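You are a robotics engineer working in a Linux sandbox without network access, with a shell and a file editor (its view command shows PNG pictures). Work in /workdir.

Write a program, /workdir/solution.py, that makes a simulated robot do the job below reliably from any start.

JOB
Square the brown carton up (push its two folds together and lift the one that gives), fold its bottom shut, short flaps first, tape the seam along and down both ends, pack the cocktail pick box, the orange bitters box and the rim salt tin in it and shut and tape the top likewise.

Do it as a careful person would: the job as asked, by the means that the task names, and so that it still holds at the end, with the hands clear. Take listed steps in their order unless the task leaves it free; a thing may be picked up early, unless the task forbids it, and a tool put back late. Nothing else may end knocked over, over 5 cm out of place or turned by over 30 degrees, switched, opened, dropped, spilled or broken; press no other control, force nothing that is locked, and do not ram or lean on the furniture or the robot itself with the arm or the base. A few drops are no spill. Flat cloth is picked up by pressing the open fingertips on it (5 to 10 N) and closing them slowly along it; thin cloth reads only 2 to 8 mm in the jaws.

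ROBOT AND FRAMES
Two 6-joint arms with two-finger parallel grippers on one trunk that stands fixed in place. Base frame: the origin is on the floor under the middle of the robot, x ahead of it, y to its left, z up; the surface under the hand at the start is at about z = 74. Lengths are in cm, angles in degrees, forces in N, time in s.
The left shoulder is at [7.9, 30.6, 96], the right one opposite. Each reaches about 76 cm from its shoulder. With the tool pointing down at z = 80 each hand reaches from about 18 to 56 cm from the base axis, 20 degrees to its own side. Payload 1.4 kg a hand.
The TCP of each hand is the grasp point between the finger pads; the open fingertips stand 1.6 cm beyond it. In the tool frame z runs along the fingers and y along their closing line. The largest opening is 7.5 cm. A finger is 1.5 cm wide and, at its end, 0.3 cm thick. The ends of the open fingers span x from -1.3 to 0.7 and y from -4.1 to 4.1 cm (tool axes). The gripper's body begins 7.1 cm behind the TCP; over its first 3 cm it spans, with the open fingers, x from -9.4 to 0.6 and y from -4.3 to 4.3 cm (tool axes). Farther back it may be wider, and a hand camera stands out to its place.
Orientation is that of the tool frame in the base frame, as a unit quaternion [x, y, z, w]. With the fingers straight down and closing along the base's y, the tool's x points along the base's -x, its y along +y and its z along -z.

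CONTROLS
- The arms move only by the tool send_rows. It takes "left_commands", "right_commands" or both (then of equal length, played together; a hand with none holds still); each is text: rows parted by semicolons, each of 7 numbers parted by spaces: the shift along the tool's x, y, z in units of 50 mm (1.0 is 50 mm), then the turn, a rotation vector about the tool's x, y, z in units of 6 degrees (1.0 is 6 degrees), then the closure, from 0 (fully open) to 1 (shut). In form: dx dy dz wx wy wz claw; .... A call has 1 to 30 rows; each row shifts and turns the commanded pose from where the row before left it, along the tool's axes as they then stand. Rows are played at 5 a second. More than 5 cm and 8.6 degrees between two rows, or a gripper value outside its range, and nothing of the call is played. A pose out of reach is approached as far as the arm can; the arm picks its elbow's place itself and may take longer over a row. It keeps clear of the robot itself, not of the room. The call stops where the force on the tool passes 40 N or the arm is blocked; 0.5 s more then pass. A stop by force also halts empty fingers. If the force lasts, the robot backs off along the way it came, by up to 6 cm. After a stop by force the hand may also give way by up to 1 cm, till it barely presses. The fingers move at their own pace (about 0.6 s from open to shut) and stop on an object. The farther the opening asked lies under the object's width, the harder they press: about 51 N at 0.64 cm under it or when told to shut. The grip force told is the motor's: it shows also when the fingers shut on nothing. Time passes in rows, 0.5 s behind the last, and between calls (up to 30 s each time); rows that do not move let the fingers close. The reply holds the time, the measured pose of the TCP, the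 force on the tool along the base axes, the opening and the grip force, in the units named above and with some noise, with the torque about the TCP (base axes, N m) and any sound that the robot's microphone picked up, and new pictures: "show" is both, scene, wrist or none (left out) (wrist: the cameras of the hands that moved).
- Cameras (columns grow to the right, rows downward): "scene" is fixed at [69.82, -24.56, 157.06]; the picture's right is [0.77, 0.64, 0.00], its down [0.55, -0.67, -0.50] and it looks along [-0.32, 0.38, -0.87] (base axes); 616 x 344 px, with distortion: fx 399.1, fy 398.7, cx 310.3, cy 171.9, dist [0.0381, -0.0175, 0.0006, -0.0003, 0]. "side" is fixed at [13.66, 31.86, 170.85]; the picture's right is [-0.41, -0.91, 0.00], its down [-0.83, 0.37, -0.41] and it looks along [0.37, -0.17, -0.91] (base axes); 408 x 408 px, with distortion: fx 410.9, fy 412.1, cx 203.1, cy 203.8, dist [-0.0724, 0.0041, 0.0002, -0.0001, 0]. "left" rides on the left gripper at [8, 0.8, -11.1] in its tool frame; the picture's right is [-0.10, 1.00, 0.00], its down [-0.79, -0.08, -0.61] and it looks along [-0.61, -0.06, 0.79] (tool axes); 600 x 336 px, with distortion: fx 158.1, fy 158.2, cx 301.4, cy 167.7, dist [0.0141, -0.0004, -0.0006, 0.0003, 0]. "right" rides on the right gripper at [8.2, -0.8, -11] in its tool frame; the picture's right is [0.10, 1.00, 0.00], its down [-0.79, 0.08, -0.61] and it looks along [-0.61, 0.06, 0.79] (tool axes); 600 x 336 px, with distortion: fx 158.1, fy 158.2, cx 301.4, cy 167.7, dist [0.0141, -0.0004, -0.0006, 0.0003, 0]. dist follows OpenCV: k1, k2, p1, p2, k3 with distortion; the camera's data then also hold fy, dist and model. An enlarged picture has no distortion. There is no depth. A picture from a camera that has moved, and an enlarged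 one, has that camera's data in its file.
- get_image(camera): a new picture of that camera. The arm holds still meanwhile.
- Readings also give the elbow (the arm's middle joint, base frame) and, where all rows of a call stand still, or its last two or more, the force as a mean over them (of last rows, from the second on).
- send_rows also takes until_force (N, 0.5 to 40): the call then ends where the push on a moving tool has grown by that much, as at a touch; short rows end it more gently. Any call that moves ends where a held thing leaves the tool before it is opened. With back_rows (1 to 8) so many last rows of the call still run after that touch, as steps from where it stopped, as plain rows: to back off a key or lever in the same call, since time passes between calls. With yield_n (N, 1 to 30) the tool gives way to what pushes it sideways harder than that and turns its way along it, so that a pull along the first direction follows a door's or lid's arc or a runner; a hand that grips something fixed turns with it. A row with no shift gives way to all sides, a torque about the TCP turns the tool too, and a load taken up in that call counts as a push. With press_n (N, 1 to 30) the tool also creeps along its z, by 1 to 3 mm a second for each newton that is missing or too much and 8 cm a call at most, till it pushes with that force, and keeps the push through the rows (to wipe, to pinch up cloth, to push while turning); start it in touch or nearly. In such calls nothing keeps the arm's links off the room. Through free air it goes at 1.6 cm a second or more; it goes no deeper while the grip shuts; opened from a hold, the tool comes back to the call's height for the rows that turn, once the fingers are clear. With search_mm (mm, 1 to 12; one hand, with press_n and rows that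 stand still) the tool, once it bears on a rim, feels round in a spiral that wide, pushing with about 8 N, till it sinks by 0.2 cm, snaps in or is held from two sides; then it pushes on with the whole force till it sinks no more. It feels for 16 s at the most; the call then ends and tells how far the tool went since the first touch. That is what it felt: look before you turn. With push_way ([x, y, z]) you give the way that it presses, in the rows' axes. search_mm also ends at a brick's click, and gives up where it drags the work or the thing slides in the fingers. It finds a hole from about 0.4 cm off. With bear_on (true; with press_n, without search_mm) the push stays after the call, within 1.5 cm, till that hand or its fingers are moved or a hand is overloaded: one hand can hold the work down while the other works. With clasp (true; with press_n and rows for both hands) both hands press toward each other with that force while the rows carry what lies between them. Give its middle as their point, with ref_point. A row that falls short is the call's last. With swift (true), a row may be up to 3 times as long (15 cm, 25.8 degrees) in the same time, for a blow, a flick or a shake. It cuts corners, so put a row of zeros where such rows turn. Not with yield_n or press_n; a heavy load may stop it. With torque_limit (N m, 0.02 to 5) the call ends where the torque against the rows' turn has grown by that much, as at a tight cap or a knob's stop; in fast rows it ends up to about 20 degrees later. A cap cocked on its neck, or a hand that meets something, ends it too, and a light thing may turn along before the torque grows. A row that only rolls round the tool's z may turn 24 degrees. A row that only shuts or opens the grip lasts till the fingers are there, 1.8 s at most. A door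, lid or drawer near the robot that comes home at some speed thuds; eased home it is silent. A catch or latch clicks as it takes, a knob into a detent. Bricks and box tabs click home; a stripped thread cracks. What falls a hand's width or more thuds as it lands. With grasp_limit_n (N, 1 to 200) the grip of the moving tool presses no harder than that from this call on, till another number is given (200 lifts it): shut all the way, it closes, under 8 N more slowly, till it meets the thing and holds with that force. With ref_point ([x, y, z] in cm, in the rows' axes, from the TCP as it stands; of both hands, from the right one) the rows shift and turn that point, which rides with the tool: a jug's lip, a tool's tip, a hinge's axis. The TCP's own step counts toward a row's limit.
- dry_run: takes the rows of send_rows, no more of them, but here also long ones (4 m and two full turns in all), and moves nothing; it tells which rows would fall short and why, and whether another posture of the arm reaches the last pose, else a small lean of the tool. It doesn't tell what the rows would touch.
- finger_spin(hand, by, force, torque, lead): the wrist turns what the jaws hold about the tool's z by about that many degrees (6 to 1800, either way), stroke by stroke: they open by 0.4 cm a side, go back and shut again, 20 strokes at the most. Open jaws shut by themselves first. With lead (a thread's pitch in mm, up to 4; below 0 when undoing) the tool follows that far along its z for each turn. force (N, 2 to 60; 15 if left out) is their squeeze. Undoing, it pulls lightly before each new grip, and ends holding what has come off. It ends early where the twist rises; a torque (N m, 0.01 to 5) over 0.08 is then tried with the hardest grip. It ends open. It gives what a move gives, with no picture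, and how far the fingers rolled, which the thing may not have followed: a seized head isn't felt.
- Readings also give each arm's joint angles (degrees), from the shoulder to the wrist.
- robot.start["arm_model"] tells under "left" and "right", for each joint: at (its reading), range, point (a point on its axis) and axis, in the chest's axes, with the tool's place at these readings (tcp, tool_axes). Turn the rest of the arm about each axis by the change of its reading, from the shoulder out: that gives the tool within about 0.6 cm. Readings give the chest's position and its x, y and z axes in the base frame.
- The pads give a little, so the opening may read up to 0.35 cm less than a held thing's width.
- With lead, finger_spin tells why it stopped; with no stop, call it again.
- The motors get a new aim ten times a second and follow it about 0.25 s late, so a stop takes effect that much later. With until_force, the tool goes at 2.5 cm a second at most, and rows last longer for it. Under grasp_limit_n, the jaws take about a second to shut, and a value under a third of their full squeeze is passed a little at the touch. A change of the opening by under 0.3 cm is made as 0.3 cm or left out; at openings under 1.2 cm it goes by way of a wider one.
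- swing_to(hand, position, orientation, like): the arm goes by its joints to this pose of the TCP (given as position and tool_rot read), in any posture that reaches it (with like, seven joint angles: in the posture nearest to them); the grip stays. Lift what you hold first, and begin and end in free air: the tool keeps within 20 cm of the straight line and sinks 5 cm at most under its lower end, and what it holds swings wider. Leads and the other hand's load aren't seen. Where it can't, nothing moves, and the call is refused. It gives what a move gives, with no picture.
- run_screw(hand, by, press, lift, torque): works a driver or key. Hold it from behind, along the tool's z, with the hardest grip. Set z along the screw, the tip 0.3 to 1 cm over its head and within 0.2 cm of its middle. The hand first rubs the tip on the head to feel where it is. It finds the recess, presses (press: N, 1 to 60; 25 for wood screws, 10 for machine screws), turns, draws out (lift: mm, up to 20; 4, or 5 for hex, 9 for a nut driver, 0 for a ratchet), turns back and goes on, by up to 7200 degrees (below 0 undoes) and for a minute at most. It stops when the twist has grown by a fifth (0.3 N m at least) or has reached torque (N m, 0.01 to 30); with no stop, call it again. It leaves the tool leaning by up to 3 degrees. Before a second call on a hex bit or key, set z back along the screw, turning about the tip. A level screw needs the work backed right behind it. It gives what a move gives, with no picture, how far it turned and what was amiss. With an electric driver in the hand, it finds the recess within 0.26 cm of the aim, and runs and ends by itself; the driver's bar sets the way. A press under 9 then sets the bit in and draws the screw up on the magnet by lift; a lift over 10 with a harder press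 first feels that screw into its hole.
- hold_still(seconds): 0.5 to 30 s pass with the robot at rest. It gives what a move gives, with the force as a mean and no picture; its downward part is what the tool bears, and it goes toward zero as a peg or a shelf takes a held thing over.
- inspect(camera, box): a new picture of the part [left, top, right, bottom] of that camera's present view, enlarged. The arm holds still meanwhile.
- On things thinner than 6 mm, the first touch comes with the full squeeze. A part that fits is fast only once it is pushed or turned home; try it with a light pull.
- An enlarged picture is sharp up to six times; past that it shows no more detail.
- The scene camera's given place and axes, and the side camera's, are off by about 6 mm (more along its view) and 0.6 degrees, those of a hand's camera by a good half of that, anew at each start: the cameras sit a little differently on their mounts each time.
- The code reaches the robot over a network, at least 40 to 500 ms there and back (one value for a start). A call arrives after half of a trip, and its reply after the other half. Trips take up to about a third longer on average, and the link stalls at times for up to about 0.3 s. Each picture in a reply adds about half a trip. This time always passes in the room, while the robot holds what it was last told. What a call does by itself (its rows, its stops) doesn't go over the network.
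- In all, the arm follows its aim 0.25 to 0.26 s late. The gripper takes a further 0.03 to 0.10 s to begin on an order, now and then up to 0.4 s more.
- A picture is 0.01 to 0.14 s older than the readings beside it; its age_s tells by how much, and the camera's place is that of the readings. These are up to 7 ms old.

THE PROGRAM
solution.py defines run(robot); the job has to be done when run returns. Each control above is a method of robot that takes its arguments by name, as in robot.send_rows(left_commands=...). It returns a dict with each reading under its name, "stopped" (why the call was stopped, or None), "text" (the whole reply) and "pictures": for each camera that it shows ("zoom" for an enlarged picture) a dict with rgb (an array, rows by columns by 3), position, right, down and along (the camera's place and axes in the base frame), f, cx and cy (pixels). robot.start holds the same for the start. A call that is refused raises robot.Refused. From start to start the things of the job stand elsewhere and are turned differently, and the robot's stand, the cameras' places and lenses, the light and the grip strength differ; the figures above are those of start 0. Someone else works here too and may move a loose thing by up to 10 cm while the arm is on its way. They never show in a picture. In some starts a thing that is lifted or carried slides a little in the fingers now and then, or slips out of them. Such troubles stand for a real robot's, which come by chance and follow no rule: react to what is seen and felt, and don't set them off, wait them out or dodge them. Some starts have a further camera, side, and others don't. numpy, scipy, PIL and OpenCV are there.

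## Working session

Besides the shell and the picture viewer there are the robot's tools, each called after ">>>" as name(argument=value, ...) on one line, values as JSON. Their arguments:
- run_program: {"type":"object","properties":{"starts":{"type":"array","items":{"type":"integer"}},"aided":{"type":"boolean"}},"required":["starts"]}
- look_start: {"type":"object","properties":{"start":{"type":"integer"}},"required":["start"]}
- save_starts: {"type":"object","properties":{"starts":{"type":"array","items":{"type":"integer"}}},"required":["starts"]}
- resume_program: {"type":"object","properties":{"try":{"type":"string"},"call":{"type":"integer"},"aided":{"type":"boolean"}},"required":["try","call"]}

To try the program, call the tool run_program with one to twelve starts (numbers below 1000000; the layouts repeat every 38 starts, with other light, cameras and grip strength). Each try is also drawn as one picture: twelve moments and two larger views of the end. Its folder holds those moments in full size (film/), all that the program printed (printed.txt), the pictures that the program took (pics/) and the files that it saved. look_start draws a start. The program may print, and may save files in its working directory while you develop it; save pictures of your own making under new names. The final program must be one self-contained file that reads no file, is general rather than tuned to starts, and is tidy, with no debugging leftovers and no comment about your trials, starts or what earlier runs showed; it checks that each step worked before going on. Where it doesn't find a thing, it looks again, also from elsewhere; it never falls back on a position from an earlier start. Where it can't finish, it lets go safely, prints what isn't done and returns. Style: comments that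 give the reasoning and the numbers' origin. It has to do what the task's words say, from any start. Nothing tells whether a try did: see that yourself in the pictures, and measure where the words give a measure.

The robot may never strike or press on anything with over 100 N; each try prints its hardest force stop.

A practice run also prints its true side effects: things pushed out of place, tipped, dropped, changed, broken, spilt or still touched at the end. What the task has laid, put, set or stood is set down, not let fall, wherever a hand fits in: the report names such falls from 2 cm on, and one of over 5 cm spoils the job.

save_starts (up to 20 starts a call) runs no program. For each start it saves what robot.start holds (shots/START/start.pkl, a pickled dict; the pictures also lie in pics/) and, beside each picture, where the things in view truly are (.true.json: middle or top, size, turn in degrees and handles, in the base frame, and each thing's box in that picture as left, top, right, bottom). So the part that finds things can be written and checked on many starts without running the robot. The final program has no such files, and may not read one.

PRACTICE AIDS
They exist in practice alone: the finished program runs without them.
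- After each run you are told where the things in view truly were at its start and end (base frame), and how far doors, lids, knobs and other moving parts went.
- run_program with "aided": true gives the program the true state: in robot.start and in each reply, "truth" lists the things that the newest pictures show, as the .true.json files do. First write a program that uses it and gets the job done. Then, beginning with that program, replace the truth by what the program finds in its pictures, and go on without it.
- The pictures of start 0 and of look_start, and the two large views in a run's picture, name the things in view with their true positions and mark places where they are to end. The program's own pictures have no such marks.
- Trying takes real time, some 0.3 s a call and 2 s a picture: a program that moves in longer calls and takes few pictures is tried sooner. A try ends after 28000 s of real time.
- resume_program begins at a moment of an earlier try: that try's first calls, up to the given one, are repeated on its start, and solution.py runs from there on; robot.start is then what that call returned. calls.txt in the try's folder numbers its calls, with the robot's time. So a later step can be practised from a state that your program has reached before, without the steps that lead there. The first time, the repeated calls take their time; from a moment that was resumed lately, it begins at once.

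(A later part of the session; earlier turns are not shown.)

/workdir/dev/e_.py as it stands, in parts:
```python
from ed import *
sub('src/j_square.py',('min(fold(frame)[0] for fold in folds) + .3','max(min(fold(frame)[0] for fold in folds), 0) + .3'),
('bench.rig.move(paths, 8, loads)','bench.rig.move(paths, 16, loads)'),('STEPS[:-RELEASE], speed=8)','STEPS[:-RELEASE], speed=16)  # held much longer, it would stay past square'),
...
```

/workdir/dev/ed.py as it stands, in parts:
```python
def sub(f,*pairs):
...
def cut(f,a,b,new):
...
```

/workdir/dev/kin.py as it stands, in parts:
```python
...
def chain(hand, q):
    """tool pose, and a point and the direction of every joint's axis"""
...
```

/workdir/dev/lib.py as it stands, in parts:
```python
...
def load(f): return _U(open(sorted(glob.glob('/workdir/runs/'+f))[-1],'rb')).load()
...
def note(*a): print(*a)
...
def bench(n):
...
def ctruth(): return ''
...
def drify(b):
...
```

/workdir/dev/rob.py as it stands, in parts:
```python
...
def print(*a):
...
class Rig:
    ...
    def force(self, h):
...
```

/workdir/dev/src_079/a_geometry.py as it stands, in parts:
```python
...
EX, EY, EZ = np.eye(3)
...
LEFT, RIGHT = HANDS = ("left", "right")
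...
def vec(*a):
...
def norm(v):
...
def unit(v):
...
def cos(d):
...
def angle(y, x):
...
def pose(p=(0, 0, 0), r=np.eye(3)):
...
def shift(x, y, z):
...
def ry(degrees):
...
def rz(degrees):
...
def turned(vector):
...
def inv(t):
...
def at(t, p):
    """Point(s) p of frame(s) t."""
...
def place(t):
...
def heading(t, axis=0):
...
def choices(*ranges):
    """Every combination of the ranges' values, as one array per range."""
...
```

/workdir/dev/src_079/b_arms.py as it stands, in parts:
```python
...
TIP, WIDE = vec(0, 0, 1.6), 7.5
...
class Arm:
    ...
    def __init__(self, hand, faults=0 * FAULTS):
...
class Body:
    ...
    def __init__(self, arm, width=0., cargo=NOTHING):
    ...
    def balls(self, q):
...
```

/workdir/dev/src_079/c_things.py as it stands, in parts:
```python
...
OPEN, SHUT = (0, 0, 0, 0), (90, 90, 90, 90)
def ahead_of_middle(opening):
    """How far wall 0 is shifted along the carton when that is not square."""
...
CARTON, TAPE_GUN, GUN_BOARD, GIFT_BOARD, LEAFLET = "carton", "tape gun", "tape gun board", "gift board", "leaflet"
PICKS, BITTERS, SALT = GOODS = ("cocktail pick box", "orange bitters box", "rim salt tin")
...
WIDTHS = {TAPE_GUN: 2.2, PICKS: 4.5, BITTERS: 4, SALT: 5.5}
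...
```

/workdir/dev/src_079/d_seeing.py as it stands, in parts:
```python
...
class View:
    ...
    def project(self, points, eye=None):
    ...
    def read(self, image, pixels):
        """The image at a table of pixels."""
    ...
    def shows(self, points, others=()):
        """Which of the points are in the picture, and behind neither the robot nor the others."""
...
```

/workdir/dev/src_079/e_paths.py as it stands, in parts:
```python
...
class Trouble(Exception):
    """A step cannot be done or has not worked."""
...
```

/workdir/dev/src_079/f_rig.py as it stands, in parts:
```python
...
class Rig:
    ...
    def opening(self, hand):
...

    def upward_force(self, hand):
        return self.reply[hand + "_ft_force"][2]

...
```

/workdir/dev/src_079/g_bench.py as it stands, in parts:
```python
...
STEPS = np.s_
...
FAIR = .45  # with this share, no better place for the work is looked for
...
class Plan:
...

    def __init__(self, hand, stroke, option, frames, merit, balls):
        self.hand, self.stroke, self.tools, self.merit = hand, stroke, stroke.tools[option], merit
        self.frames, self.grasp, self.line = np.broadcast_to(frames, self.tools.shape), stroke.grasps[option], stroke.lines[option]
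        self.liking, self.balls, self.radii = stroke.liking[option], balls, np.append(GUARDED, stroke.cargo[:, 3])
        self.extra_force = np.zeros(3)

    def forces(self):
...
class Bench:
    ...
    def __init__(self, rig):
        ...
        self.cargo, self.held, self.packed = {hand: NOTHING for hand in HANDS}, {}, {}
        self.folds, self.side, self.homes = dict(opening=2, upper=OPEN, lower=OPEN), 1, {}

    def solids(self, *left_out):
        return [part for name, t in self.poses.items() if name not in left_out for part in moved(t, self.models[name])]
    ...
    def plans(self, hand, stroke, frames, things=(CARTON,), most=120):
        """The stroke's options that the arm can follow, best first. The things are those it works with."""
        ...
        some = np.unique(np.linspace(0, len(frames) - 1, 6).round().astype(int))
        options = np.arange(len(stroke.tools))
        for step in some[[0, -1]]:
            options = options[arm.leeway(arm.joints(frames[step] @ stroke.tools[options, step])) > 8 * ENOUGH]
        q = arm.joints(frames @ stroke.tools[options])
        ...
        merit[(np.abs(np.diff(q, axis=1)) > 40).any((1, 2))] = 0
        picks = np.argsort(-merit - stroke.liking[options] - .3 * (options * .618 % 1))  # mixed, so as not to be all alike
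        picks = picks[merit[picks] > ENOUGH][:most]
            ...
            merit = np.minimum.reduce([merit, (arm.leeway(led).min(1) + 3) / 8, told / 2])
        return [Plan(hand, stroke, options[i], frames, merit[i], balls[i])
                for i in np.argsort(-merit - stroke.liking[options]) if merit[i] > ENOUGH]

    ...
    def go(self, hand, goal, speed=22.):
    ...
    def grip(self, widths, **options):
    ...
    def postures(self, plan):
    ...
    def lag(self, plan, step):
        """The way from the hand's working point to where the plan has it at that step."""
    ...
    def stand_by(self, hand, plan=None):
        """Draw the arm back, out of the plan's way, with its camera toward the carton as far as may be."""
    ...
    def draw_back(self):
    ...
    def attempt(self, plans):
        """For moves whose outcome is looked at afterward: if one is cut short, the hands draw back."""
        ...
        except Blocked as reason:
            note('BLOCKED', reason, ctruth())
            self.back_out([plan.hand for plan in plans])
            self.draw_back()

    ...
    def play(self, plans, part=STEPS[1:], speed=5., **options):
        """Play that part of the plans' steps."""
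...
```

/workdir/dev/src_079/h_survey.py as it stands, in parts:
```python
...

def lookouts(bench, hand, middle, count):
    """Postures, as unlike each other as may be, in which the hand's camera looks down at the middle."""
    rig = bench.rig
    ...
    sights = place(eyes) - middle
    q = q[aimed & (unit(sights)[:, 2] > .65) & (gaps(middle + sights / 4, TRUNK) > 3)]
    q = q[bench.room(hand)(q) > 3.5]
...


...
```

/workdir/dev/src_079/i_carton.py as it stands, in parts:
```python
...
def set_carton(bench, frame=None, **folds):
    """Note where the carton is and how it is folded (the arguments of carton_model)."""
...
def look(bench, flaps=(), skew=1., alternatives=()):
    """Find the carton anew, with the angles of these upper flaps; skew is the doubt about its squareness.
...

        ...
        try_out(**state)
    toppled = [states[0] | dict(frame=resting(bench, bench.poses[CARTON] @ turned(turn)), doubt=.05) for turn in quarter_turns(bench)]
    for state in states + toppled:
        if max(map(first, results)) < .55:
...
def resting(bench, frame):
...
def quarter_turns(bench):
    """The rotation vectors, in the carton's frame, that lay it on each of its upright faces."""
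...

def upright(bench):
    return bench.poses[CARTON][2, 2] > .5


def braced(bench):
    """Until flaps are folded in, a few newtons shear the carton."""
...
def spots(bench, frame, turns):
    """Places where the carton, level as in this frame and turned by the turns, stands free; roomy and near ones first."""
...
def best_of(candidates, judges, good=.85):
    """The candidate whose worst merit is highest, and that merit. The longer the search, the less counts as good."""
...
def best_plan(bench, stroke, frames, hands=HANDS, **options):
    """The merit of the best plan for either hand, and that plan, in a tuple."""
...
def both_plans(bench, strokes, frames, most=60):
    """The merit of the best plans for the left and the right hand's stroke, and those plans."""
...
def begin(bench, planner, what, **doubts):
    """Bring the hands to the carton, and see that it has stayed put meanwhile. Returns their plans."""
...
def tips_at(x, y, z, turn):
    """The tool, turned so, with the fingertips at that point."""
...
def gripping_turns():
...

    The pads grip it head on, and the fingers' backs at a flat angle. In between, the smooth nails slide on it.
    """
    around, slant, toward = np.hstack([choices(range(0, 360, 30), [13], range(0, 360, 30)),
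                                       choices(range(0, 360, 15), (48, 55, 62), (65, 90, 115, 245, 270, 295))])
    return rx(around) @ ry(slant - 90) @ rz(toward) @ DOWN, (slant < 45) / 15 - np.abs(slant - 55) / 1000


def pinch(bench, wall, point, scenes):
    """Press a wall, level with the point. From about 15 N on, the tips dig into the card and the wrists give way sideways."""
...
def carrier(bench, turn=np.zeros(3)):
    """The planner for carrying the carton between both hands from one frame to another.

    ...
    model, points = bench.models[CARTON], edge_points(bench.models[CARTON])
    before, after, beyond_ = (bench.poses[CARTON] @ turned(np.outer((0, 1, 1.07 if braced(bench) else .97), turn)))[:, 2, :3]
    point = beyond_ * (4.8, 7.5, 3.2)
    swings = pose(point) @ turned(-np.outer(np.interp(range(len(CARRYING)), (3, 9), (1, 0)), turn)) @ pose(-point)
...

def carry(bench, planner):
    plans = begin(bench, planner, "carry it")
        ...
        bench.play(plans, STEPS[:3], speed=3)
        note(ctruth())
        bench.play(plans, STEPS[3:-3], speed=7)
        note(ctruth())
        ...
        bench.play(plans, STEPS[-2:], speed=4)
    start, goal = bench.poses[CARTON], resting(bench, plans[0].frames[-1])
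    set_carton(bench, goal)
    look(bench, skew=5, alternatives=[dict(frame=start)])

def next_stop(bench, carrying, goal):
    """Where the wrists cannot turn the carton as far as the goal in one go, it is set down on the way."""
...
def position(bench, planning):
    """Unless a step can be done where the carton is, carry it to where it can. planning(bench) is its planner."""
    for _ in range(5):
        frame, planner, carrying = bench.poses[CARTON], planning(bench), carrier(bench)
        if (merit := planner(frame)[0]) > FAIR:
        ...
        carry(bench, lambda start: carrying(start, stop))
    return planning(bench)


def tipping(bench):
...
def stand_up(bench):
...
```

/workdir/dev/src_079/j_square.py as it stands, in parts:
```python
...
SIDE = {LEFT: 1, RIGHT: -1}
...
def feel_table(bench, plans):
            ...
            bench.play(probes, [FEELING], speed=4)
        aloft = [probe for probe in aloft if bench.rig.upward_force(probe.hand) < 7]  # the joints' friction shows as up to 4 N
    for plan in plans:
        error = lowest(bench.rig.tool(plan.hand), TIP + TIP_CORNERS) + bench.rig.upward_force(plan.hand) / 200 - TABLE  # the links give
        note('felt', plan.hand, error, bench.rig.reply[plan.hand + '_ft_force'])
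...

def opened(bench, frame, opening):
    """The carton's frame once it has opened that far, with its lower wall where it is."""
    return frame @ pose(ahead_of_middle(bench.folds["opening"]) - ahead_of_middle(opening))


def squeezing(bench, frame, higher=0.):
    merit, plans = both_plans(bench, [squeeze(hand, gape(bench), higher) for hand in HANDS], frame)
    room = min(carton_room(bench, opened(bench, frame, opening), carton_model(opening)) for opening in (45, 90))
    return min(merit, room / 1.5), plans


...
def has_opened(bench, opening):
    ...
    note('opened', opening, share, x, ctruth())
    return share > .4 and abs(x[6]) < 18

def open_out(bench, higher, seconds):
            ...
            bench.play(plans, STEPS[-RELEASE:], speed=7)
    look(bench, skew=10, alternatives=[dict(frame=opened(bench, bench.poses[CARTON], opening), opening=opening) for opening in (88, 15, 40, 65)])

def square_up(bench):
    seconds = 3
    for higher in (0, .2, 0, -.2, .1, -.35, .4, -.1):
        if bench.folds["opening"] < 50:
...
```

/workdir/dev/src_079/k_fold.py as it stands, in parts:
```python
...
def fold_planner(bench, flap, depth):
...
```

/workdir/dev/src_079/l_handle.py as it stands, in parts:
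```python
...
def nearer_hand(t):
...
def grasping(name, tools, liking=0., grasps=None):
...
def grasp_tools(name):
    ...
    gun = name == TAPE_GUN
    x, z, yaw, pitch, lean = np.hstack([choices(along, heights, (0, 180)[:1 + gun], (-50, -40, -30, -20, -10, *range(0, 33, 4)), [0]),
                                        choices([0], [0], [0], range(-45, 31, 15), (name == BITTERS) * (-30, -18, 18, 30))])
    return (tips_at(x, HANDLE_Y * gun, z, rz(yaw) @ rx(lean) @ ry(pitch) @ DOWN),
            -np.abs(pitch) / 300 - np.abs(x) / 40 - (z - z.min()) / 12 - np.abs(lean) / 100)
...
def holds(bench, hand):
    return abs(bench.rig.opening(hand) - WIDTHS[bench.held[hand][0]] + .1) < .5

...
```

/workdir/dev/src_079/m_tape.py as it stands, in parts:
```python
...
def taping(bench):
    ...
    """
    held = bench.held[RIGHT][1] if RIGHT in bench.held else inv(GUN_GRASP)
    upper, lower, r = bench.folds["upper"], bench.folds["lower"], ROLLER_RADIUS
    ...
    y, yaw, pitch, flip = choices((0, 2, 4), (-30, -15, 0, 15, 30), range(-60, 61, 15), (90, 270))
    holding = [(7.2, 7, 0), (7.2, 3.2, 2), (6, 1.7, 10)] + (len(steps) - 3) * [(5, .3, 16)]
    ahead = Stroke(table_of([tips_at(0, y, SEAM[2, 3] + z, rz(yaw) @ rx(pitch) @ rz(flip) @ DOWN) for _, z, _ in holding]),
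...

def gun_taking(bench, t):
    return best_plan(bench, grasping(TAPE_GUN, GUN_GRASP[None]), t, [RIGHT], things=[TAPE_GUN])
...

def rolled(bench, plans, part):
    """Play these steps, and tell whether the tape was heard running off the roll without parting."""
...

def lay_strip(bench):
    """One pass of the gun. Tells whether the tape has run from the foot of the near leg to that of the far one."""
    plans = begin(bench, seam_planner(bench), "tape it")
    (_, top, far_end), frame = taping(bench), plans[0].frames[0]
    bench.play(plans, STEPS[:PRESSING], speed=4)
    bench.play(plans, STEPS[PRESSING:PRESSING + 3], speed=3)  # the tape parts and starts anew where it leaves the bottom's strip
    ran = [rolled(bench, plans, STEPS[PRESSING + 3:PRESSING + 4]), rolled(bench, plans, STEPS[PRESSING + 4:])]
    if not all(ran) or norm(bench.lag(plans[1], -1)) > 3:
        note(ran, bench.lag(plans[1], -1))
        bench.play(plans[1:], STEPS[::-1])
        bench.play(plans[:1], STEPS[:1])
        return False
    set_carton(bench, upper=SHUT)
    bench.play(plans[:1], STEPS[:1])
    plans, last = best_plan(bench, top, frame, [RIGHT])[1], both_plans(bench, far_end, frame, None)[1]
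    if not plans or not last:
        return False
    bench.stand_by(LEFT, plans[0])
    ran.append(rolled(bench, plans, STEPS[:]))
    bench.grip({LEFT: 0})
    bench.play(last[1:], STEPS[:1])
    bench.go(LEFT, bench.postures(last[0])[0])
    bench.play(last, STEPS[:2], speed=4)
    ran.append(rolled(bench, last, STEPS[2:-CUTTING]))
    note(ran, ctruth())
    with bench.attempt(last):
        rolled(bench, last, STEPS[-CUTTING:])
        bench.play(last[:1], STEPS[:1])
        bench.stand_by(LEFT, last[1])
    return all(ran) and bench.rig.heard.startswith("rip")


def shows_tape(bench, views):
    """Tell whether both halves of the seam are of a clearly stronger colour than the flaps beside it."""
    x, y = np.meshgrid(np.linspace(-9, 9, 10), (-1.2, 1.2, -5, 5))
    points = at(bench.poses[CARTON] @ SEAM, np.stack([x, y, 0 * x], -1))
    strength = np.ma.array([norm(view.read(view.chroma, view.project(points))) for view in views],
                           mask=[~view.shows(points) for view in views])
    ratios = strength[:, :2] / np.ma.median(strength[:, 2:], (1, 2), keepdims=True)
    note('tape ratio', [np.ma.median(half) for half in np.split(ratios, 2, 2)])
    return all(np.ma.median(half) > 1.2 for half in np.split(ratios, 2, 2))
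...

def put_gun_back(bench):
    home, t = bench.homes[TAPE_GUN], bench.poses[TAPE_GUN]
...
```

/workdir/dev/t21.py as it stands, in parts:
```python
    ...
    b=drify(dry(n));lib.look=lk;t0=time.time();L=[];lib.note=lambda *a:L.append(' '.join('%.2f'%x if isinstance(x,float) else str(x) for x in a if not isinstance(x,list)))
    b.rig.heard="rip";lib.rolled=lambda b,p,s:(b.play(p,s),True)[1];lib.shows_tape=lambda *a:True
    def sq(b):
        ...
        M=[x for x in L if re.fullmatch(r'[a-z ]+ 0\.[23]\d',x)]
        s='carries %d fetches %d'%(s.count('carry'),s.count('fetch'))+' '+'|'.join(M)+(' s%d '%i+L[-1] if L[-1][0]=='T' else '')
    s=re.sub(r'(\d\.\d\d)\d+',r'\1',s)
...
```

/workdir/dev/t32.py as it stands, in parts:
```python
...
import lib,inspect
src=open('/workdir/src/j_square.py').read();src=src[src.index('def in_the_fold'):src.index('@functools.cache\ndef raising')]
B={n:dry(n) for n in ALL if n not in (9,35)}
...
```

```bash
cd /workdir/dev && cat > e_tmp.py <<'EOF'
from ed import *
sub('h_survey',('''def lookouts(bench, hand, middle, count):
    """Postures, as unlike each other as may be, in which the hand's camera looks down at the middle."""''',
'''def lookouts(bench, hand, middle, count, side=EZ, slant=50):
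    """Postures, as unlike each other as may be, in which the hand's camera looks at the middle from that side."""'''),
('(unit(sights)[:, 2] > .65)','(unit(sights) @ side > cos(slant))'))
sub('l_handle',('''    return abs(bench.rig.opening(hand) - WIDTHS[bench.held[hand][0]] + .1) < .5''',
'''    """Tell whether the jaws are as wide as the thing. The pads give a little; jaws that lean on it stay wider."""
    name, held, _ = bench.held[hand]
    return -.6 < bench.rig.opening(hand) - WIDTHS[name] < .4 + 2.5 * abs(held[1, 2])'''),
('''    x, z, yaw, pitch, lean = np.hstack([choices(along, heights, (0, 180)[:1 + gun], (-50, -40, -30, -20, -10, *range(0, 33, 4)), [0]),
                                        choices([0], [0], [0], range(-45, 31, 15), (name == BITTERS) * (-30, -18, 18, 30))])
''','''    square = choices(along, heights, (0, 180) if gun else [0], (-50, -40, -30, -20, -10, *range(0, 33, 4)), [0])
    leaning = choices([0], [0], [0], range(-45, 31, 15), (-30, -18, 18, 30))
    x, z, yaw, pitch, lean = np.hstack([square, leaning]) if name == BITTERS else square
'''))
sub('j_square',('''    return share > .4 and abs(x[6]) < 18''','''    return share > .4 and norm(x[3:] - (0, 0, 0, 5)) < 10  # the tips press it 5 degrees beyond their aim'''),
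('(0, .2, 0, -.2, .1, -.35, .4, -.1)','(.15, .3, 0, .15, -.15, .45, 0, -.3)'))
sub('f_rig',('''    def upward_force(self, hand):
        return self.reply[hand + "_ft_force"][2]''','''    def force(self, hand):
        return vec(*self.reply[hand + "_ft_force"])'''))
s=open('/workdir/src/j_square.py').read().replace('upward_force(probe.hand)','force(probe.hand)[2]').replace('upward_force(plan.hand)','force(plan.hand)[2]');open('/workdir/src/j_square.py','w').write(s)
sub('i_carton',('''    toppled = [states[0] | dict(frame=resting(bench, bench.poses[CARTON] @ turned(turn)), doubt=.05) for turn in quarter_turns(bench)]
    for state in states + toppled:''','''    sheared = [] if braced(bench) or upright(bench) else [states[0] | way | dict(doubt=.05) for way in shears(bench)]
    toppled = [states[0] | dict(frame=resting(bench, bench.poses[CARTON] @ turned(turn)), doubt=.12) for turn in quarter_turns(bench)]
    for state in states + sheared + toppled:'''),
('''def upright(bench):''','''def opened(bench, frame, opening):
    """The lying carton's frame once it has opened that far, with its lower wall where it is."""
    return frame @ pose(ahead_of_middle(bench.folds["opening"]) - ahead_of_middle(opening))


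def shears(bench):
    return [dict(frame=opened(bench, bench.poses[CARTON], opening), opening=opening) for opening in (88, 75, 101, 60, 42, 24, 7)]


def upright(bench):'''),
('''    The pads grip it head on, and the fingers' backs at a flat angle. In between, the smooth nails slide on it.
    """
    around, slant, toward = np.hstack([choices(range(0, 360, 30), [13], range(0, 360, 30)),
                                       choices(range(0, 360, 15), (48, 55, 62), (65, 90, 115, 245, 270, 295))])''',
'''    The pads grip it head on, and the fingers' backs at a flat angle. In between, the smooth nails slide on it.
    Always a single corner touches, about which the carton can swing.
    """
    around, slant, toward = np.hstack([choices(range(0, 360, 30), [13], [toward for toward in range(0, 360, 30) if toward % 90]),
                                       choices(range(0, 360, 12), (48, 55, 62), (65, 115, 245, 295))])'''),
('(0, 1, 1.07 if braced(bench) else .97)','(0, 1, 1.07 if braced(bench) else 1.03)'),
('(4.8, 7.5, 3.2)','(4.8, 7.5, 3.3)'),
('''def carry(bench, planner):''','''def ease(bench, plans):
    """Pushing along their fingers, the hands are so stiff that a few millimetres too many double the pinch."""
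    wanted = norm(plans[0].forces()[2])
    felt = -np.mean([bench.rig.force(plan.hand) @ unit(plan.forces()[2]) for plan in plans]) - 3  # less the joints' friction
    for plan in plans:
        plan.extra_force = plan.forces() * min(1 - felt / wanted, 0)


def carry(bench, planner):'''),
('''        note(ctruth())
        bench.play(plans, STEPS[3:-3], speed=7)''','''        ease(bench, plans)
        note(ctruth())
        bench.play(plans, STEPS[3:-3], speed=7)'''),
('''    start, goal = bench.poses[CARTON], resting(bench, plans[0].frames[-1])
    set_carton(bench, goal)
    look(bench, skew=5, alternatives=[dict(frame=start)])''','''    left_behind = [dict(frame=bench.poses[CARTON])] if braced(bench) or upright(bench) else shears(bench)
    set_carton(bench, resting(bench, plans[0].frames[-1]))
    look(bench, skew=5, alternatives=left_behind)'''),
)
cut('i_carton','''    for _ in range(5):
        frame, planner, carrying''','''    return planning(bench)

''','''    goal = None
    for _ in range(7):
        frame, planner, carrying = bench.poses[CARTON], planning(bench), carrier(bench)
        if (merit := planner(frame)[0]) > FAIR:
            break
        if goal is None or norm(goal[2] - frame[2]) > .1:  # it may have fallen over on the way
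            goal, better = best_of(spots(bench, frame, range(-90, 91, 10)),
                                   [lambda goal: planner(goal)[0], lambda goal: carrying(goal, goal)[0] + .2], .7)
        note('position', merit, better, goal is not None and (place(goal)[:2], round(heading(goal, 1) - 90), round(heading(frame, 1) - 90)))
        if goal is None or better < merit + .1 or (stop := next_stop(bench, carrying, goal)) is None:
            break
        carry(bench, lambda start: carrying(start, stop))
        goal = None if stop is goal else goal
''')
cut('j_square','def opened(bench','def squeezing(','')
sub('j_square',('alternatives=[dict(frame=opened(bench, bench.poses[CARTON], opening), opening=opening) for opening in (88, 15, 40, 65)]','alternatives=shears(bench)'))
EOF
cat ed.py; python3 e_tmp.py; grep -n "upward_force" ../src/*; awk '/^def position/{p=1} p&&/^def tipping/{exit} p' ../src/i_carton.py | tail -8; cat ../src/k_fold.py
```

```text
def sub(f,*pairs):
    f='/workdir/'+(f if '/' in f else 'src/'+f+'.py');s=open(f).read()
    for a,b in pairs:
        assert a in s,(f,a); s=s.replace(a,b)
    open(f,'w').write(s)
def cut(f,a,b,new):
    f='/workdir/'+(f if '/' in f else 'src/'+f+'.py');s=open(f).read();i=s.index(a);j=s.index(b,i+1) if b else len(s)
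    open(f,'w').write(s[:i]+new+s[j:])
        note('position', merit, better, goal is not None and (place(goal)[:2], round(heading(goal, 1) - 90), round(heading(frame, 1) - 90)))
        if goal is None or better < merit + .1 or (stop := next_stop(bench, carrying, goal)) is None:
            break
        carry(bench, lambda start: carrying(start, stop))
        goal = None if stop is goal else goal
    return planning(bench)




# ---------------------------------------------------------------- folding
# These strokes are laid out at a flap's hinge, with x pointing into the carton and z up.

# The shut fingers are a pyramid. These are its edges, from the tip.
RIDGES = np.array([(x, y, -3.9) for x in (0, -4.4) for y in (-1.4, 1.4)])
CREASE = (35, 22, 35, 22)  # N cm that hold a flap shut
OVERLAP = 2.2  # how far from a flap's edge it is touched
LEVEL, CREASED, DUCKED = 93, 156, 112  # how far a long flap is folded, a short one, and one that is held down under a long one
LETTING_GO = 3  # the number of steps in which a fold ends


def hinge_frame(flap, opening=90):
    return wall_frame(flap, opening) @ shift(0, 0, HINGE[flap])


def folded(folds, flap, fold):
    return [fold if i == flap else other for i, other in enumerate(folds)]


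def springs_to(depth):
    """Where a flap comes to rest after it has been held at that angle for some seconds."""
    return .6 * depth


def leaning(turn):
    """How far the fingers' foremost ridge leans toward +x."""
    ridges = at(turn, RIDGES)
    return angle(ridges[..., 0], ridges[..., 2]).max(-1)


def folding(flap, depth, opening, upper, lower, places=(-3, 0, 3)):
    """The strokes that fold a flap down to depth degrees: one for the flap, one that backs the opposite wall.

    The finger leans over a long flap's edge, for a level push would tip the carton over the other hand.
    Far past level, the jaws straddle the wall and nip the flap against it.
    """
    start, rest, straddle = min(upper[flap], 0), springs_to(depth), depth > 135
    folds = [start, start, *np.linspace(start, depth, int((depth - start) / 13) + 2), max(rest, 80), rest, rest]
    if straddle:
        lean, last, pitch, flip, y = choices((-25, 0, 25, 45), (-8, 0, 8), range(-48, 49, 12), (90, 270), (-4.5, -2, 0, 2, 4.5))
        upright = rx(pitch) @ rz(flip) @ DOWN
    else:
        upright = any_way((8, 22, 36, 50, 65))
        way, lean, y = choices(range(len(upright)), (-25, 0, 25), places)
        upright, last = upright[way.astype(int)], 0
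    hinge, opposite, tools, widths, forces = hinge_frame(flap, opening), hinge_frame(flap - 2, opening), [], [], []
    for step, fold in enumerate(folds):
        pushing, off = 1 < step < len(folds) - LETTING_GO, 2.2 * (step in (0, 1, len(folds) - 1))
        share = np.interp(fold, (20, 80), (0, 1)) if step < len(folds) - LETTING_GO else 1
        turn = ry(share * last + (1 - share) * lean) @ upright
        # A ridge that leans over the flap meets its edge before the tip meets its face.
        slope = 90 - np.clip(leaning(turn), fold, max(fold, 80))
        x, _, z = at(ry(fold), (-.3, 0, FLAP)) + at(ry(max(fold, 30)), -off * EX)
        widths.append(straddle * np.interp(fold, (100, 130, 165), (6.6, 4.4, 1.3)))
        overlap = np.interp(fold, (100, 155), (OVERLAP, 4))
        x, z = x - overlap * cos(slope), z - overlap * sin(slope)
        inner = np.sign(turn[:, 0, 1]) * widths[-1] / 2
        tools.append(hinge @ tips_at(x, y, z, turn) @ shift(0, -inner, 0))
        forces.append(pushing * CREASE[flap] * min(.2 + (fold - start) / 70, 1) / (FLAP - overlap) * at(ry(fold), EX))
    scenes = [carton_model(opening, folded(upper, flap, fold), lower) for fold in folds]
    over = straddle | (np.abs(leaning(ry(lean) @ upright) - 39) < 16)
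    push = Stroke(table_of(tools)[over], scenes, widths, forces @ hinge[:3, :3].T, touching=6, lines=(y - np.median(y))[over],
                  liking=(-np.abs(y) / 40 - np.abs(last) / 80 - np.abs(lean) / 400)[over])
    (turns, liking), offs = gripping_turns(), [2.5] + (len(folds) - 2) * [.5] + [2.5]
    way, y = choices(range(len(turns)), np.unique(y))
    back = Stroke(table_of([opposite @ tips_at(-off, -y, -1.7, turns[way.astype(int)]) for off in offs]), scenes, lines=y,
                  liking=liking[way.astype(int)], forces=np.outer(np.maximum(np.array(forces)[:, 0], 0), opposite[:3, 0]))
    return push, back


def ducking(flap, y, back):
    """Back the wall opposite a long flap with one finger, while the other holds down the short flap at y."""
    pitch, lean, yaw, flip = choices(range(20, 71, 7), (-20, -10, 0, 10), (-20, -10, 0, 10, 20), (90, 270))
    turn = ry(lean) @ rz(yaw) @ rx(np.sign(y) * pitch) @ rz(flip) @ DOWN
    steep = leaning(rz(np.sign(y) * 90) @ turn) < 71  # or the finger would come to rest on the short flap's hinge
    stages = np.array([0, 1] + (len(back.scenes) - 4) * [2] + [1, 0])  # straight down at last, or the carton is dragged along
    low = HINGE[1] - HINGE[0] + at(ry(DUCKED), (-.3, 0, 10.7 - abs(y)))[2]
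    tools = [hinge_frame(flap - 2) @ tips_at(*tip, turn) @ shift(0, -2 * np.sign(turn[:, 0, 1]), 0)
             for tip in ((2, -1.7 * y, 3.5), (2.4, -y, 2), (3.2, -y, low))]
    return Stroke(table_of(tools)[steep][:, stages], back.scenes, 4., back.forces - np.outer(stages == 2, 6 * EZ),
                  touching=7, slack=.3, liking=(-np.abs(lean) / 60 - np.abs(yaw) / 100)[steep])


def pinning(flap, scenes):
    """Press a long flap shut, and with it the short ones. The carton is then held by its friction on the table."""
    turn = any_way((8, 22, 36, 50))
    turn = turn[leaning(turn) < 36]
    folds = np.array([28, 65] + (len(scenes) - 4) * [90] + [65, 28])
    return Stroke(table_of([hinge_frame(flap) @ tips_at(*at(ry(fold), (-.3, 0, 4)), turn) for fold in folds]), scenes,
                  forces=np.outer(np.interp(folds, (55, 90), (0, 13)), -EZ), touching=4)


def either_way(bench, strokes, frame):
    """The merit of the best plans for two strokes, whichever hand takes which, and those plans."""
    return max([both_plans(bench, strokes[::way], frame) for way in (1, -1)], key=liked)


def fold_planner(bench, flap, depth):
    """Over the tall goods, short flap 3 cannot be creased far enough to stay down by itself."""
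    if flap % 2 or not bench.packed:
        push, back = folding(flap, depth, **bench.folds)
    elif is_down(bench, flap - 2, LEVEL):
        push, back = folding(flap, depth, **bench.folds, places=[0])
        back = pinning(flap - 2, back.scenes)
    else:
        y = 7.2 * (1 - flap)
        push, back = folding(flap, depth, 90, folded(bench.folds["upper"], 3, DUCKED), SHUT, [.9 * y])
        back = ducking(flap, y, back)
    return lambda frame: either_way(bench, (push, back), frame)


def is_down(bench, flap, depth):
    return bench.folds["upper"][flap] > min(springs_to(depth) - 14, 50)  # lower down, its angle hardly shows


def fold_down(bench, flap, depth):
    """Fold a flap, and tell whether it has stayed down."""
    plans = begin(bench, position(bench, lambda bench: fold_planner(bench, flap, depth)), "fold it")
    doubt = .1
    with bench.attempt(plans):
        bench.play(plans, STEPS[:2])
        bench.follow(plans, STEPS[2:-LETTING_GO])
        bench.rig.robot.hold_still(seconds=7)  # the crease sets with time
        note(ctruth())
        doubt = -.05
        bench.play(plans, STEPS[-LETTING_GO:])
    upper = bench.folds["upper"]
    kept = upper if flap % 2 else np.maximum(upper, (0, 88, 0, 88))  # a long flap keeps the short ones down
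    set_carton(bench, upper=folded(upper, flap, 3))
    look(bench, [flap], 6, [dict(upper=folded(kept, flap, springs_to(depth)), doubt=doubt), dict(upper=folded(upper, flap, 25), doubt=0)])
    return upright(bench) and is_down(bench, flap, depth)


def fold_pair(bench, depths):
    """Fold two opposite flaps to their depths, the handier one first."""
    tight = 2 * (bench.folds["opening"] < 90)  # the long flap toward which short flap 1 is skewed
    flaps = sorted(depths, key=lambda flap: (flap == tight) / 2 - fold_planner(bench, flap, depths[flap])(bench.poses[CARTON])[0])
    return all(fold_down(bench, flap, depths[flap]) for flap in flaps)


def fold_shut(bench):
    """The long flaps jam on short ones that stand up at all, so these are creased as far as the goods allow."""
    for _ in range(5):
        stand_up(bench)
        short, upper = {1: 150, 3: 116} if bench.packed else {1: CREASED, 3: CREASED}, bench.folds["upper"]
        covered = max(upper[::2]) > 12 and all(is_down(bench, *fold) for fold in short.items())
        if covered or fold_pair(bench, short):
            if fold_pair(bench, {flap: LEVEL for flap in (0, 2) if not is_down(bench, flap, LEVEL)}):
                return
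    raise Trouble("a flap does not stay folded")


def turn_over(bench):
    if bench.folds["lower"] == OPEN:
        set_carton(bench, bench.poses[CARTON] @ ry(180), opening=180 - bench.folds["opening"], upper=OPEN, lower=SHUT)
    stand_up(bench)
```

```bash
cd /workdir/dev && ./G 079_start41 200 | awk '$1>=624 && $1<=852' | grep -vE "follow|carry|^[0-9]+ look \[[0-9.]+ ?\]" | sed -E 's/look \[[^]]*\]/look/; s/ b [-0-9 ]+ t / T /; s/\(the readings.*one//' | cut -c1-150
```

```text
624 packed orange bitters box 0.74 48 -0.9
624 == s7 pack the rim salt tin 1403s cpu 66
624 position 0.39 0.39 (([ 35., -21.]), -196, -196)
624 take rim salt tin 0.65 right
631 locate rim salt tin 0.60 1 -73.4
650 packed rim salt tin 0.40 16 6.2
650 == s8 fold its top shut 1464s cpu 72
650 fold it 1.00 
669 |C 42.4 -22.6 79.2 y -106.0 t 90 W 88 T 0 118 1 1
674 look [0.2 0.2] 92.76 [64.7] 0.4 |C 42.4 -22.6 79.2 y -106.0 t 90 W 88 T 0 70 1 1
674 position -1 0.69 (([ 35., -21.]), -166, -196)
682 |C 42.5 -22.5 79.2 y -106.0 t 90 W 88 T 0 70 1 1
683 |C 42.1 -18.5 79.8 y -75.0 t 88 W 88 T 0 70 1 1
689 look [ 0.3 -0. ] 92.65 [] 0.4 |C 42.4 -18.6 79.2 y -75.0 t 90 W 88 T 0 70 1 1
689 fold it 0.69 
711 |C 42.0 -18.0 79.2 y -74.0 t 90 W 88 T 148 70 1 1
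716 look [-0.3 0.4] 92.84 [88.2] 0.4 |C 42.0 -18.0 79.2 y -74.0 t 90 W 88 T 89 70 1 1
716 fold it 0.83 
736 |C 41.9 -18.1 79.2 y -73.0 t 90 W 88 T 90 118 1 90
741 look [-0.1 -0.3] 92.80 [51.2] 0.5 |C 41.9 -18.1 79.2 y -74.0 t 90 W 88 T 89 89 1 52
741 fold it 1.00 
751 BLOCKED stopped in row 5 (right hand): the force on the tool passed its limit at 48 N  |C 42.1 -18.1 79.2 y -73.0 
754 mend right [ 0.3 -0. 0.5] [ 0.3 2.6 -0.1]
759 look [0.3 0.1] 92.13 [1.7] 0.4 |C 42.1 -18.1 79.2 y -73.0 t 90 W 88 T 89 89 2 53
759 fold it 1.00 
767 BLOCKED stopped in row 5 (right hand): the force on the tool passed its limit at 49 N  |C 42.5 -18.0 79.2 y -73.0 
774 look [0.2 0.2] 92.02 [1.6] 0.4 |C 42.3 -17.8 79.2 y -73.0 t 90 W 88 T 89 89 2 53
774 fold it 1.00 
782 BLOCKED stopped in row 5 (right hand): the force on the tool passed its limit at 57 N  |C 43.3 -17.6 79.2 y -73.0 
785 mend right [ 0.3 -0. 0.6] [-0.3 2.4 -0.2]
790 look [1. 0.3] 91.97 [1.6] 0.4 |C 43.3 -17.6 79.2 y -73.0 t 90 W 88 T 89 89 2 53
790 fold it 0.99 
798 BLOCKED stopped in row 6 (right hand): the force on the tool passed its limit at 46 N  |C 44.3 -17.3 79.2 y -73.0 
800 mend left [-0.4 0. -0.2] [0.9 0.3 0.5]
802 mend right [ 0.3 -0. 0.5] [-0.4 2.2 0. ]
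807 look [0.9 0.3] 92.09 [1.5] 0.4 |C 44.2 -17.3 79.2 y -73.0 t 90 W 88 T 89 89 2 53
807 fold it 0.99 
808 mend left [ 0.5 -0.1 -0.2] [-0.1 0.6 -0.7]
816 BLOCKED stopped in row 7 (right hand): the force on the tool passed its limit at 50 N  |C 45.1 -17.1 79.2 y -73.0 
819 mend right [0.4 0. 0.5] [-0.1 2.4 -0.1]
824 look [0.9 0.2] 91.93 [1.8] 0.4 |C 45.1 -17.1 79.2 y -73.0 t 90 W 88 T 89 89 2 53
824 MISHAP Trouble('a flap does not stay folded') fold_shut:1927
830 fold it 1.00 
847 |C 46.4 -16.9 79.2 y -75.0 t 90 W 88 T 90 90 90 90
852 look [1.3 0.4] 92.28 [52.6] 0.4 |C 46.4 -16.9 79.2 y -75.0 t 90 W 88 T 89 89 53 53
852 == s9 tape the top 1855s cpu 87
852 position 0.26 0.65 (([ 41., -18.]), -155, -165)
```

```bash
cd /workdir/dev && ./K 079_start41 742 752 "back top flap" right | cut -c1-110;./K 079_start41 748 752 "front top flap" left | cut -c1-110; ./Y 079_start41 742 751 | cut -c1-90; cat > t52.py <<'EOF'
from lib import *
b=drify(load('079_start41/cp_at741_*.pkl'));print(b.folds);F=b.poses[CARTON]
flap=int(np.argmin(b.folds['upper']));m,P=fold_planner(b,flap,LEVEL)(F)
np.set_printoptions(precision=1)
for p in P:
    print(p.hand,p.tools[0][:3,2],p.tools[0][:3,0],[at(t,TIP) for t in p.tools[:4]],p.stroke.forces[:4].ravel())
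EOF
python3 t52.py
```

```text
742 45.8,-30.7,88.0 z 0.0,0.3,-0.9 y 1.0,-0.1,0.0 F0,0,0 w 0.0 45.9 T 30.3,-22.2,86.6 y t  
743 45.9,-30.7,88.0 z 0.0,0.3,-0.9 y 1.0,-0.1,0.0 F0,0,0 w 0.0 46.1 T 30.3,-22.2,86.6 y t  
744 29.1,-22.2,88.4 z 0.6,-0.1,-0.8 y 0.8,0.3,0.5 F0,1,0 w 0.0 45.7 T 30.3,-22.2,86.6 y t  
745 29.1,-22.2,88.4 z 0.6,-0.1,-0.8 y 0.8,0.3,0.5 F1,0,0 w 0.0 46.1 T 30.3,-22.2,86.6 y t  
750 29.9,-22.3,85.8 z 0.5,-0.1,-0.8 y 0.8,0.3,0.5 F-1,0,5 w 0.0 46.1 T 30.7,-22.1,85.9 y t  
751 30.8,-22.0,84.8 z 0.6,-0.1,-0.8 y 0.8,0.3,0.5 F0,0,5 w 0.0 0.0 T 31.2,-22.0,84.3 y t row 5 (right hand): t
752 25.6,-21.0,90.7 z 0.5,-0.1,-0.8 y 0.8,0.3,0.5 F0,0,0 w 0.0 0.1 T 30.5,-22.2,86.6 y t  
750 45.7,-17.1,91.5 z 0.5,-0.7,-0.6 y 0.8,0.6,0.0 F0,0,0 w 0.0 46.3 T 41.8,-18.1,88.1 y t  
751 44.0,-17.7,90.4 z 0.5,-0.7,-0.6 y 0.8,0.6,0.0 F0,2,1 w 0.0 46.3 T 41.9,-18.1,88.1 y t row 5 (right hand): 
752 40.2,-12.6,95.0 z 0.5,-0.7,-0.6 y 0.8,0.6,0.0 F1,-3,0 w 0.0 46.1 T 42.0,-18.1,88.1 y t  
742 mid [ 34.6 -20.6  79.2] up [-0.  0. -1.] [ 4.3 -6.4 -9.9] [ -8.  -12.8  -8.8] w [ 32.3
743 mid [ 34.6 -20.6  79.2] up [-0.  0. -1.] [-11.7   0.3 -12.3] [ -8.  -12.8  -8.8] w [ 4
744 mid [ 34.6 -20.6  79.2] up [-0.  0. -1.] [-11.7   0.3 -12.3] [ 5.7  0.1 -9.2] w [ 45.7
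745 mid [ 34.6 -20.6  79.2] up [-0.  0. -1.] [-11.7   0.3 -12.3] [ 5.7  0.1 -9.2] w [ 45.7
750 mid [ 34.6 -20.6  79.2] up [-0.  0. -1.] [-11.7   0.3 -12.3] [ 5.  -0.2 -6.6] w [ 45.7
751 mid [ 34.9 -20.6  79.2] up [-0.  0. -1.] [ -9.6   0.1 -11.2] [ 4.3 -0.2 -5.6] w [ 44. 
{'opening': np.float64(92.80070502603901), 'upper': array([ 0.01, 88.23, 51.23, 88.  ]), 'lower': (90, 90, 90, 90)}
left [-0.3  0.8 -0.6] [ 0.2 -0.6 -0.8] [array([-11.5,  -0.4,  12.3]), array([-11.5,  -0.4,  12.3]), array([-9.6, -0.4, 11.2]), array([-8. , -0.4, 11.1])] [ 0.   0.   0.   0.   0.   0.   1.3  0.   0.   2.3  0.  -0.5]
right [-0.5  0.3 -0.8] [-0.1 -1.  -0.3] [array([ 6.1, -0. ,  8.7]), array([ 4.2, -0. ,  7. ]), array([ 3.7, -0. ,  5.4]), array([ 3.7, -0. ,  5.4])] [  0.    0.    0.    0.    0.   -3.7   0.    0.  -13.    0.    0.  -13. ]
```

```bash
cd /workdir/dev && cat > t53.py <<'EOF'
"""largest force reading per stage"""
from lib import *
import re
for run in sorted(sum((glob.glob('/workdir/runs/'+r+'_*') for r in sys.argv[1:]),[])):
    calls,_=pickle.load(open(run+'/calls.pkl','rb'))
    S=[(int(l.split()[0]),l.split()[2]) for l in open(run+'/log.txt') if '== s' in l]+[(9999,'')];out=[]
    for (a,s),(b,_) in zip(S,S[1:]):
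        F=[(norm(vec(*r[h+'_ft_force'])),n,h[0]) for n,k,r in calls if a<n<=b and 'left_ft_force' in r for h in HANDS]
        if F and max(F)[0]>17: out.append('%s %d@%d%s'%(s,*max(F)))
    print(run[-11:],*out,'stops',[n for n,k,r in calls if r.get('stopped')])
EOF
python3 t53.py 078 079
```

```text
078_start19 s1 30@214r s3 21@443l stops [110, 273, 318]
078_start26 s1 20@78r s3 20@294l s8 25@581r s9 20@644l stops []
078_start30 s2 34@245l s3 21@501l s8 26@774r s9 25@865l stops [80, 180, 221, 246, 289, 317, 320]
078_start32 s1 20@80r s3 20@331l stops []
078_start33 s1 25@73r s3 20@313l s8 25@578l s9 22@691l stops [427]
078_start34 s1 21@80r s3 21@312l stops []
078_start36 s1 17@81r s3 18@286l s8 33@597l s9 24@672l stops [129, 159, 553, 555, 697]
078_start37 s3 23@302l stops [408]
079_start41 s1 28@124r s2 32@305l s3 31@378r s8 34@838r s9 24@902l stops [751, 767, 782, 798, 816]
079_start54 s1 18@75r s3 21@367l s8 28@606l s9 31@698l stops [214]
079_start55 s1 26@128r s3 24@485l s8 24@722r s9 24@784l stops [52]
079_start57 stops []
079_start60 s3 23@405l s8 24@847r s9 27@911l stops []
079_start62 s3 20@369l stops [217]
079_start63 s3 22@441l s8 18@737r s9 19@799l stops [554, 656]
079_start66 s1 25@106r s2 17@323r s3 24@396l s8 29@769r s9 21@995l stops []
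079_start69 s2 28@223r s3 23@320l s8 30@571l s9 25@632l stops [133, 531]
079_start70 s1 24@78r s2 21@295r s3 21@392l s8 25@646l s9 20@694l stops [233]
079_start72 s1 23@80r s3 21@348l stops [211]
079_start75 s2 27@224l s3 22@330l stops [161]
```

```bash
cd /workdir/dev && cat > e_tmp.py <<'EOF'
from ed import *
sub('k_fold',('tips_at(*at(ry(fold), (-.3, 0, 4)), turn)','tips_at(*at(ry(fold), (-.5, 0, 4)), turn)'))
sub('g_bench',('''    def __init__(self, hand, stroke, option, frames, merit, balls):''','''    def __init__(self, hand, stroke, option, frames, merit, liking, balls):'''),
('self.liking, self.balls, self.radii = stroke.liking[option], balls,','self.liking, self.balls, self.radii = liking, balls,'),
('''dict(opening=2, upper=OPEN, lower=OPEN), 1, {}
''','''dict(opening=2, upper=OPEN, lower=OPEN), 1, {}
        self.snags = []  # how a hand was turned to its work when that failed; such turns are liked less
'''),
('''        options = np.arange(len(stroke.tools))
        for step''','''        options = np.arange(len(stroke.tools))
        liking = stroke.liking - sum(.15 * (norm(stroke.tools[:, 0, :3, :3] - snag).max(1) < .3) for snag in self.snags)
        for step'''),
('np.argsort(-merit - stroke.liking[options] - .3','np.argsort(-merit - liking[options] - .3'),
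('''frames, merit[i], balls[i])
                for i in np.argsort(-merit - stroke.liking[options])''','''frames, merit[i], liking[options[i]], balls[i])
                for i in np.argsort(-merit - liking[options])'''),
('''            note('BLOCKED', reason, ctruth())
''','''            note('BLOCKED', reason, ctruth())
            self.snags += [plan.tools[0, :3, :3] for plan in plans]
'''))
sub('m_tape',('''    held = bench.held[RIGHT][1] if RIGHT in bench.held else inv(GUN_GRASP)''','''    held = next((held for _, held, _ in bench.held.values()), inv(GUN_GRASP))'''),
('(len(steps) - 3) * [(5, .3, 16)]','(len(steps) - 3) * [(5, .3, 15)]'))
cut('m_tape','def gun_taking','def rolled','''def gun_taking(bench, hand, t):
    return best_plan(bench, grasping(TAPE_GUN, GUN_GRASP[None]), t, [hand], things=[TAPE_GUN])


def with_holder(bench, hand, strokes, frame, most=60):
    """The merit of the best plans for holding the carton and for the gun in this hand, and those plans."""
    merit, plans = both_plans(bench, strokes[::-SIDE[hand]], frame, most)
    return merit, plans[::-SIDE[hand]]


def seam_planner(bench):
    """The planner for taping from whichever end is handier. Its plans are those for the near end."""
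    near_end, top, far_end = taping(bench)

    def plan(frame, hand):
        merit = 1 if bench.held or hand == nearer_hand(bench.poses[TAPE_GUN]) else .4  # the other hand needs the gun passed over
        for stroke in (far_end[1], near_end[1], top):
            if (merit := min(merit, best_plan(bench, stroke, frame, [hand])[0])) < 0:
                return -1, ()
        near, plans = with_holder(bench, hand, near_end, frame)
        merit = min(merit, near, with_holder(bench, hand, far_end, frame, None)[0] if plans else -1)
        return (merit, plans) if merit > 0 else (-1, ())
    return lambda frame: max([plan(frame @ rz(turn), hand) for hand in bench.held or HANDS for turn in (0, 180)], key=first)


''')
cut('m_tape','def lay_strip','def put_gun_back','''def lay_strip(bench):
    """One pass of the gun. Tells whether the tape has run in one piece from the near end wall to the far one."""
    holder, gun = plans = begin(bench, seam_planner(bench), "tape it")
    (_, top, far_end), frame = taping(bench), gun.frames[0]
    along, last = best_plan(bench, top, frame, [gun.hand])[1], with_holder(bench, gun.hand, far_end, frame, None)[1]
    if not along or not last:
        return False
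    bench.play(plans, STEPS[:PRESSING], speed=4)
    bench.play(plans, STEPS[PRESSING:PRESSING + 3], speed=3)  # the tape parts and starts anew where it leaves the bottom's strip
    ran = [rolled(bench, plans, STEPS[PRESSING + 3:PRESSING + 4]), rolled(bench, plans, STEPS[PRESSING + 4:])]
    if not all(ran) or norm(bench.lag(gun, -1)) > 3:
        note(ran, bench.lag(gun, -1))
        bench.play([gun], STEPS[::-1])
        bench.play([holder], STEPS[:1])
        return False
    set_carton(bench, upper=SHUT)
    bench.play([holder], STEPS[:1])
    bench.stand_by(holder.hand, along[0])
    ran.append(rolled(bench, along, STEPS[:]))
    holder, gun = last
    bench.grip({holder.hand: 0})
    bench.play([gun], STEPS[:1])
    try:
        bench.go(holder.hand, bench.postures(holder)[0])
    except Trouble:  # the tape has to be cut, held or not
        last = [gun]
    bench.play(last, STEPS[:2], speed=4)
    ran.append(rolled(bench, last, STEPS[2:-CUTTING]))
    note(ran, ctruth())
    with bench.attempt(last):
        bench.play(last, STEPS[-CUTTING:], speed=4)
        if holder in last:
            bench.play([holder], STEPS[:1])
        bench.stand_by(holder.hand, gun)
    return all(ran)


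def shows_tape(bench, views, face, along):
    """Tell whether a band along the x of this face of the carton is of a clearly stronger colour than the card beside it.

    If the views do not show the face, a hand's camera is brought round to it. What none can see is given the benefit of the doubt.
    """
    face, (x, y) = bench.poses[CARTON] @ face, np.meshgrid(along, (-1.2, 1.2, -5, 5))
    points, middle, side = at(face, np.stack([x, y, 0 * x], -1)), at(face, np.mean(along) * EX), face[:3, 2]

    def more_views():
        for slant, hand in itertools.product((55, 74), HANDS):
            for posture in lookouts(bench, hand, middle, 2, side, slant):
                with contextlib.suppress(Trouble):
                    bench.go(hand, posture)
                    view = bench.rig.view(hand)
                    bench.stand_by(hand)
                    yield [view]

    for some in itertools.chain([views], more_views()):
        if some := [view for view in some if unit(place(view.eye) - middle) @ side > cos(75)]:
            strength = np.ma.array([norm(view.read(view.chroma, view.project(points))) for view in some],
                                   mask=[~view.shows(points, bench.solids(CARTON)) for view in some])
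            ratios = strength[:, :2] / np.ma.median(strength[:, 2:], (1, 2), keepdims=True)
            if ratios.count() > len(along):
                note('tape ratio', float(np.ma.median(ratios)), *[view.camera for view in some])
                return np.ma.median(ratios) > 1.2
    note('tape unseen')
    return True


def is_taped(bench):
    views = look(bench, alternatives=[dict(upper=(54, 90, 54, 90))])
    halves = [(rz(turn) @ SEAM, np.arange(1, 10., 2)) for turn in (0, 180)]
    legs = [(face @ shift(END, 0, 0) @ ry(90), np.linspace(2.5, 3.7, 5)) for face, _ in halves]
    return all(shows_tape(bench, views, *band) for band in halves + legs)


def tape_seam(bench):
    for _ in range(3):
        stand_up(bench)
        _, plans = position(bench, seam_planner)(bench.poses[CARTON])
        if not plans:
            raise Trouble("the hands cannot get at the carton to tape it")
        taking = functools.partial(gun_taking, bench, plans[1].hand)
        within_reach(bench, TAPE_GUN, lambda t: taking(t)[0])
        rest, = reach_for(bench, TAPE_GUN, taking)
        take(bench, TAPE_GUN, rest)
        laid = lay_strip(bench)
        set_down(bench, rest)
        bench.draw_back()
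        if is_taped(bench) and laid:
            set_carton(bench, upper=SHUT)
            return
    raise Trouble("the tape does not stick")


''')
sub('dev/t21.py',('lib.shows_tape=lambda *a:True','lib.is_taped=lambda *a:True;lib.ease=lambda *a:0'),
("s='carries %d fetches %d'%(s.count('carry'),s.count('fetch'))","s='carries %d fetches %d '%(s.count('carry'),s.count('fetch'))+''.join(x.split()[-1][0] for x in L if x[:9]=='take tape')"))
EOF
python3 e_tmp.py; (timeout 560 python3 t21.py 0 28 3 12 16 17 0 > /tmp/a.txt 2>&1 & timeout 560 python3 t21.py 0 25 22 31 33 36 26 21 > /tmp/b.txt 2>&1; wait); cut -c1-250 /tmp/a.txt /tmp/b.txt
```

```text
28 carries 9 fetches 3 rrrr tape .29 76s
3 carries 7 fetches 3 rrrr  38s
12 carries 7 fetches 1 rl s9 TTHE HANDS CANNOT GET AT THE CARTON TO TAPE IT tape_seam 40s
16 carries 8 fetches 2 rlrrr tape .20 88s
17 carries 7 fetches 1 rrrr  54s
0 carries 7 fetches 1 rrrr  35s
25 carries 9 fetches 2 rrrr  32s
22 carries 12 fetches 4 rrrr  41s
31 carries 7 fetches 1 rrrr  47s
33 carries 8 fetches 1 rrrr  28s
36 carries 9 fetches 3 rrrr  40s
26 carries 8 fetches 2 rrrr  63s
21 carries 8 fetches 1 rrrr  37s
```

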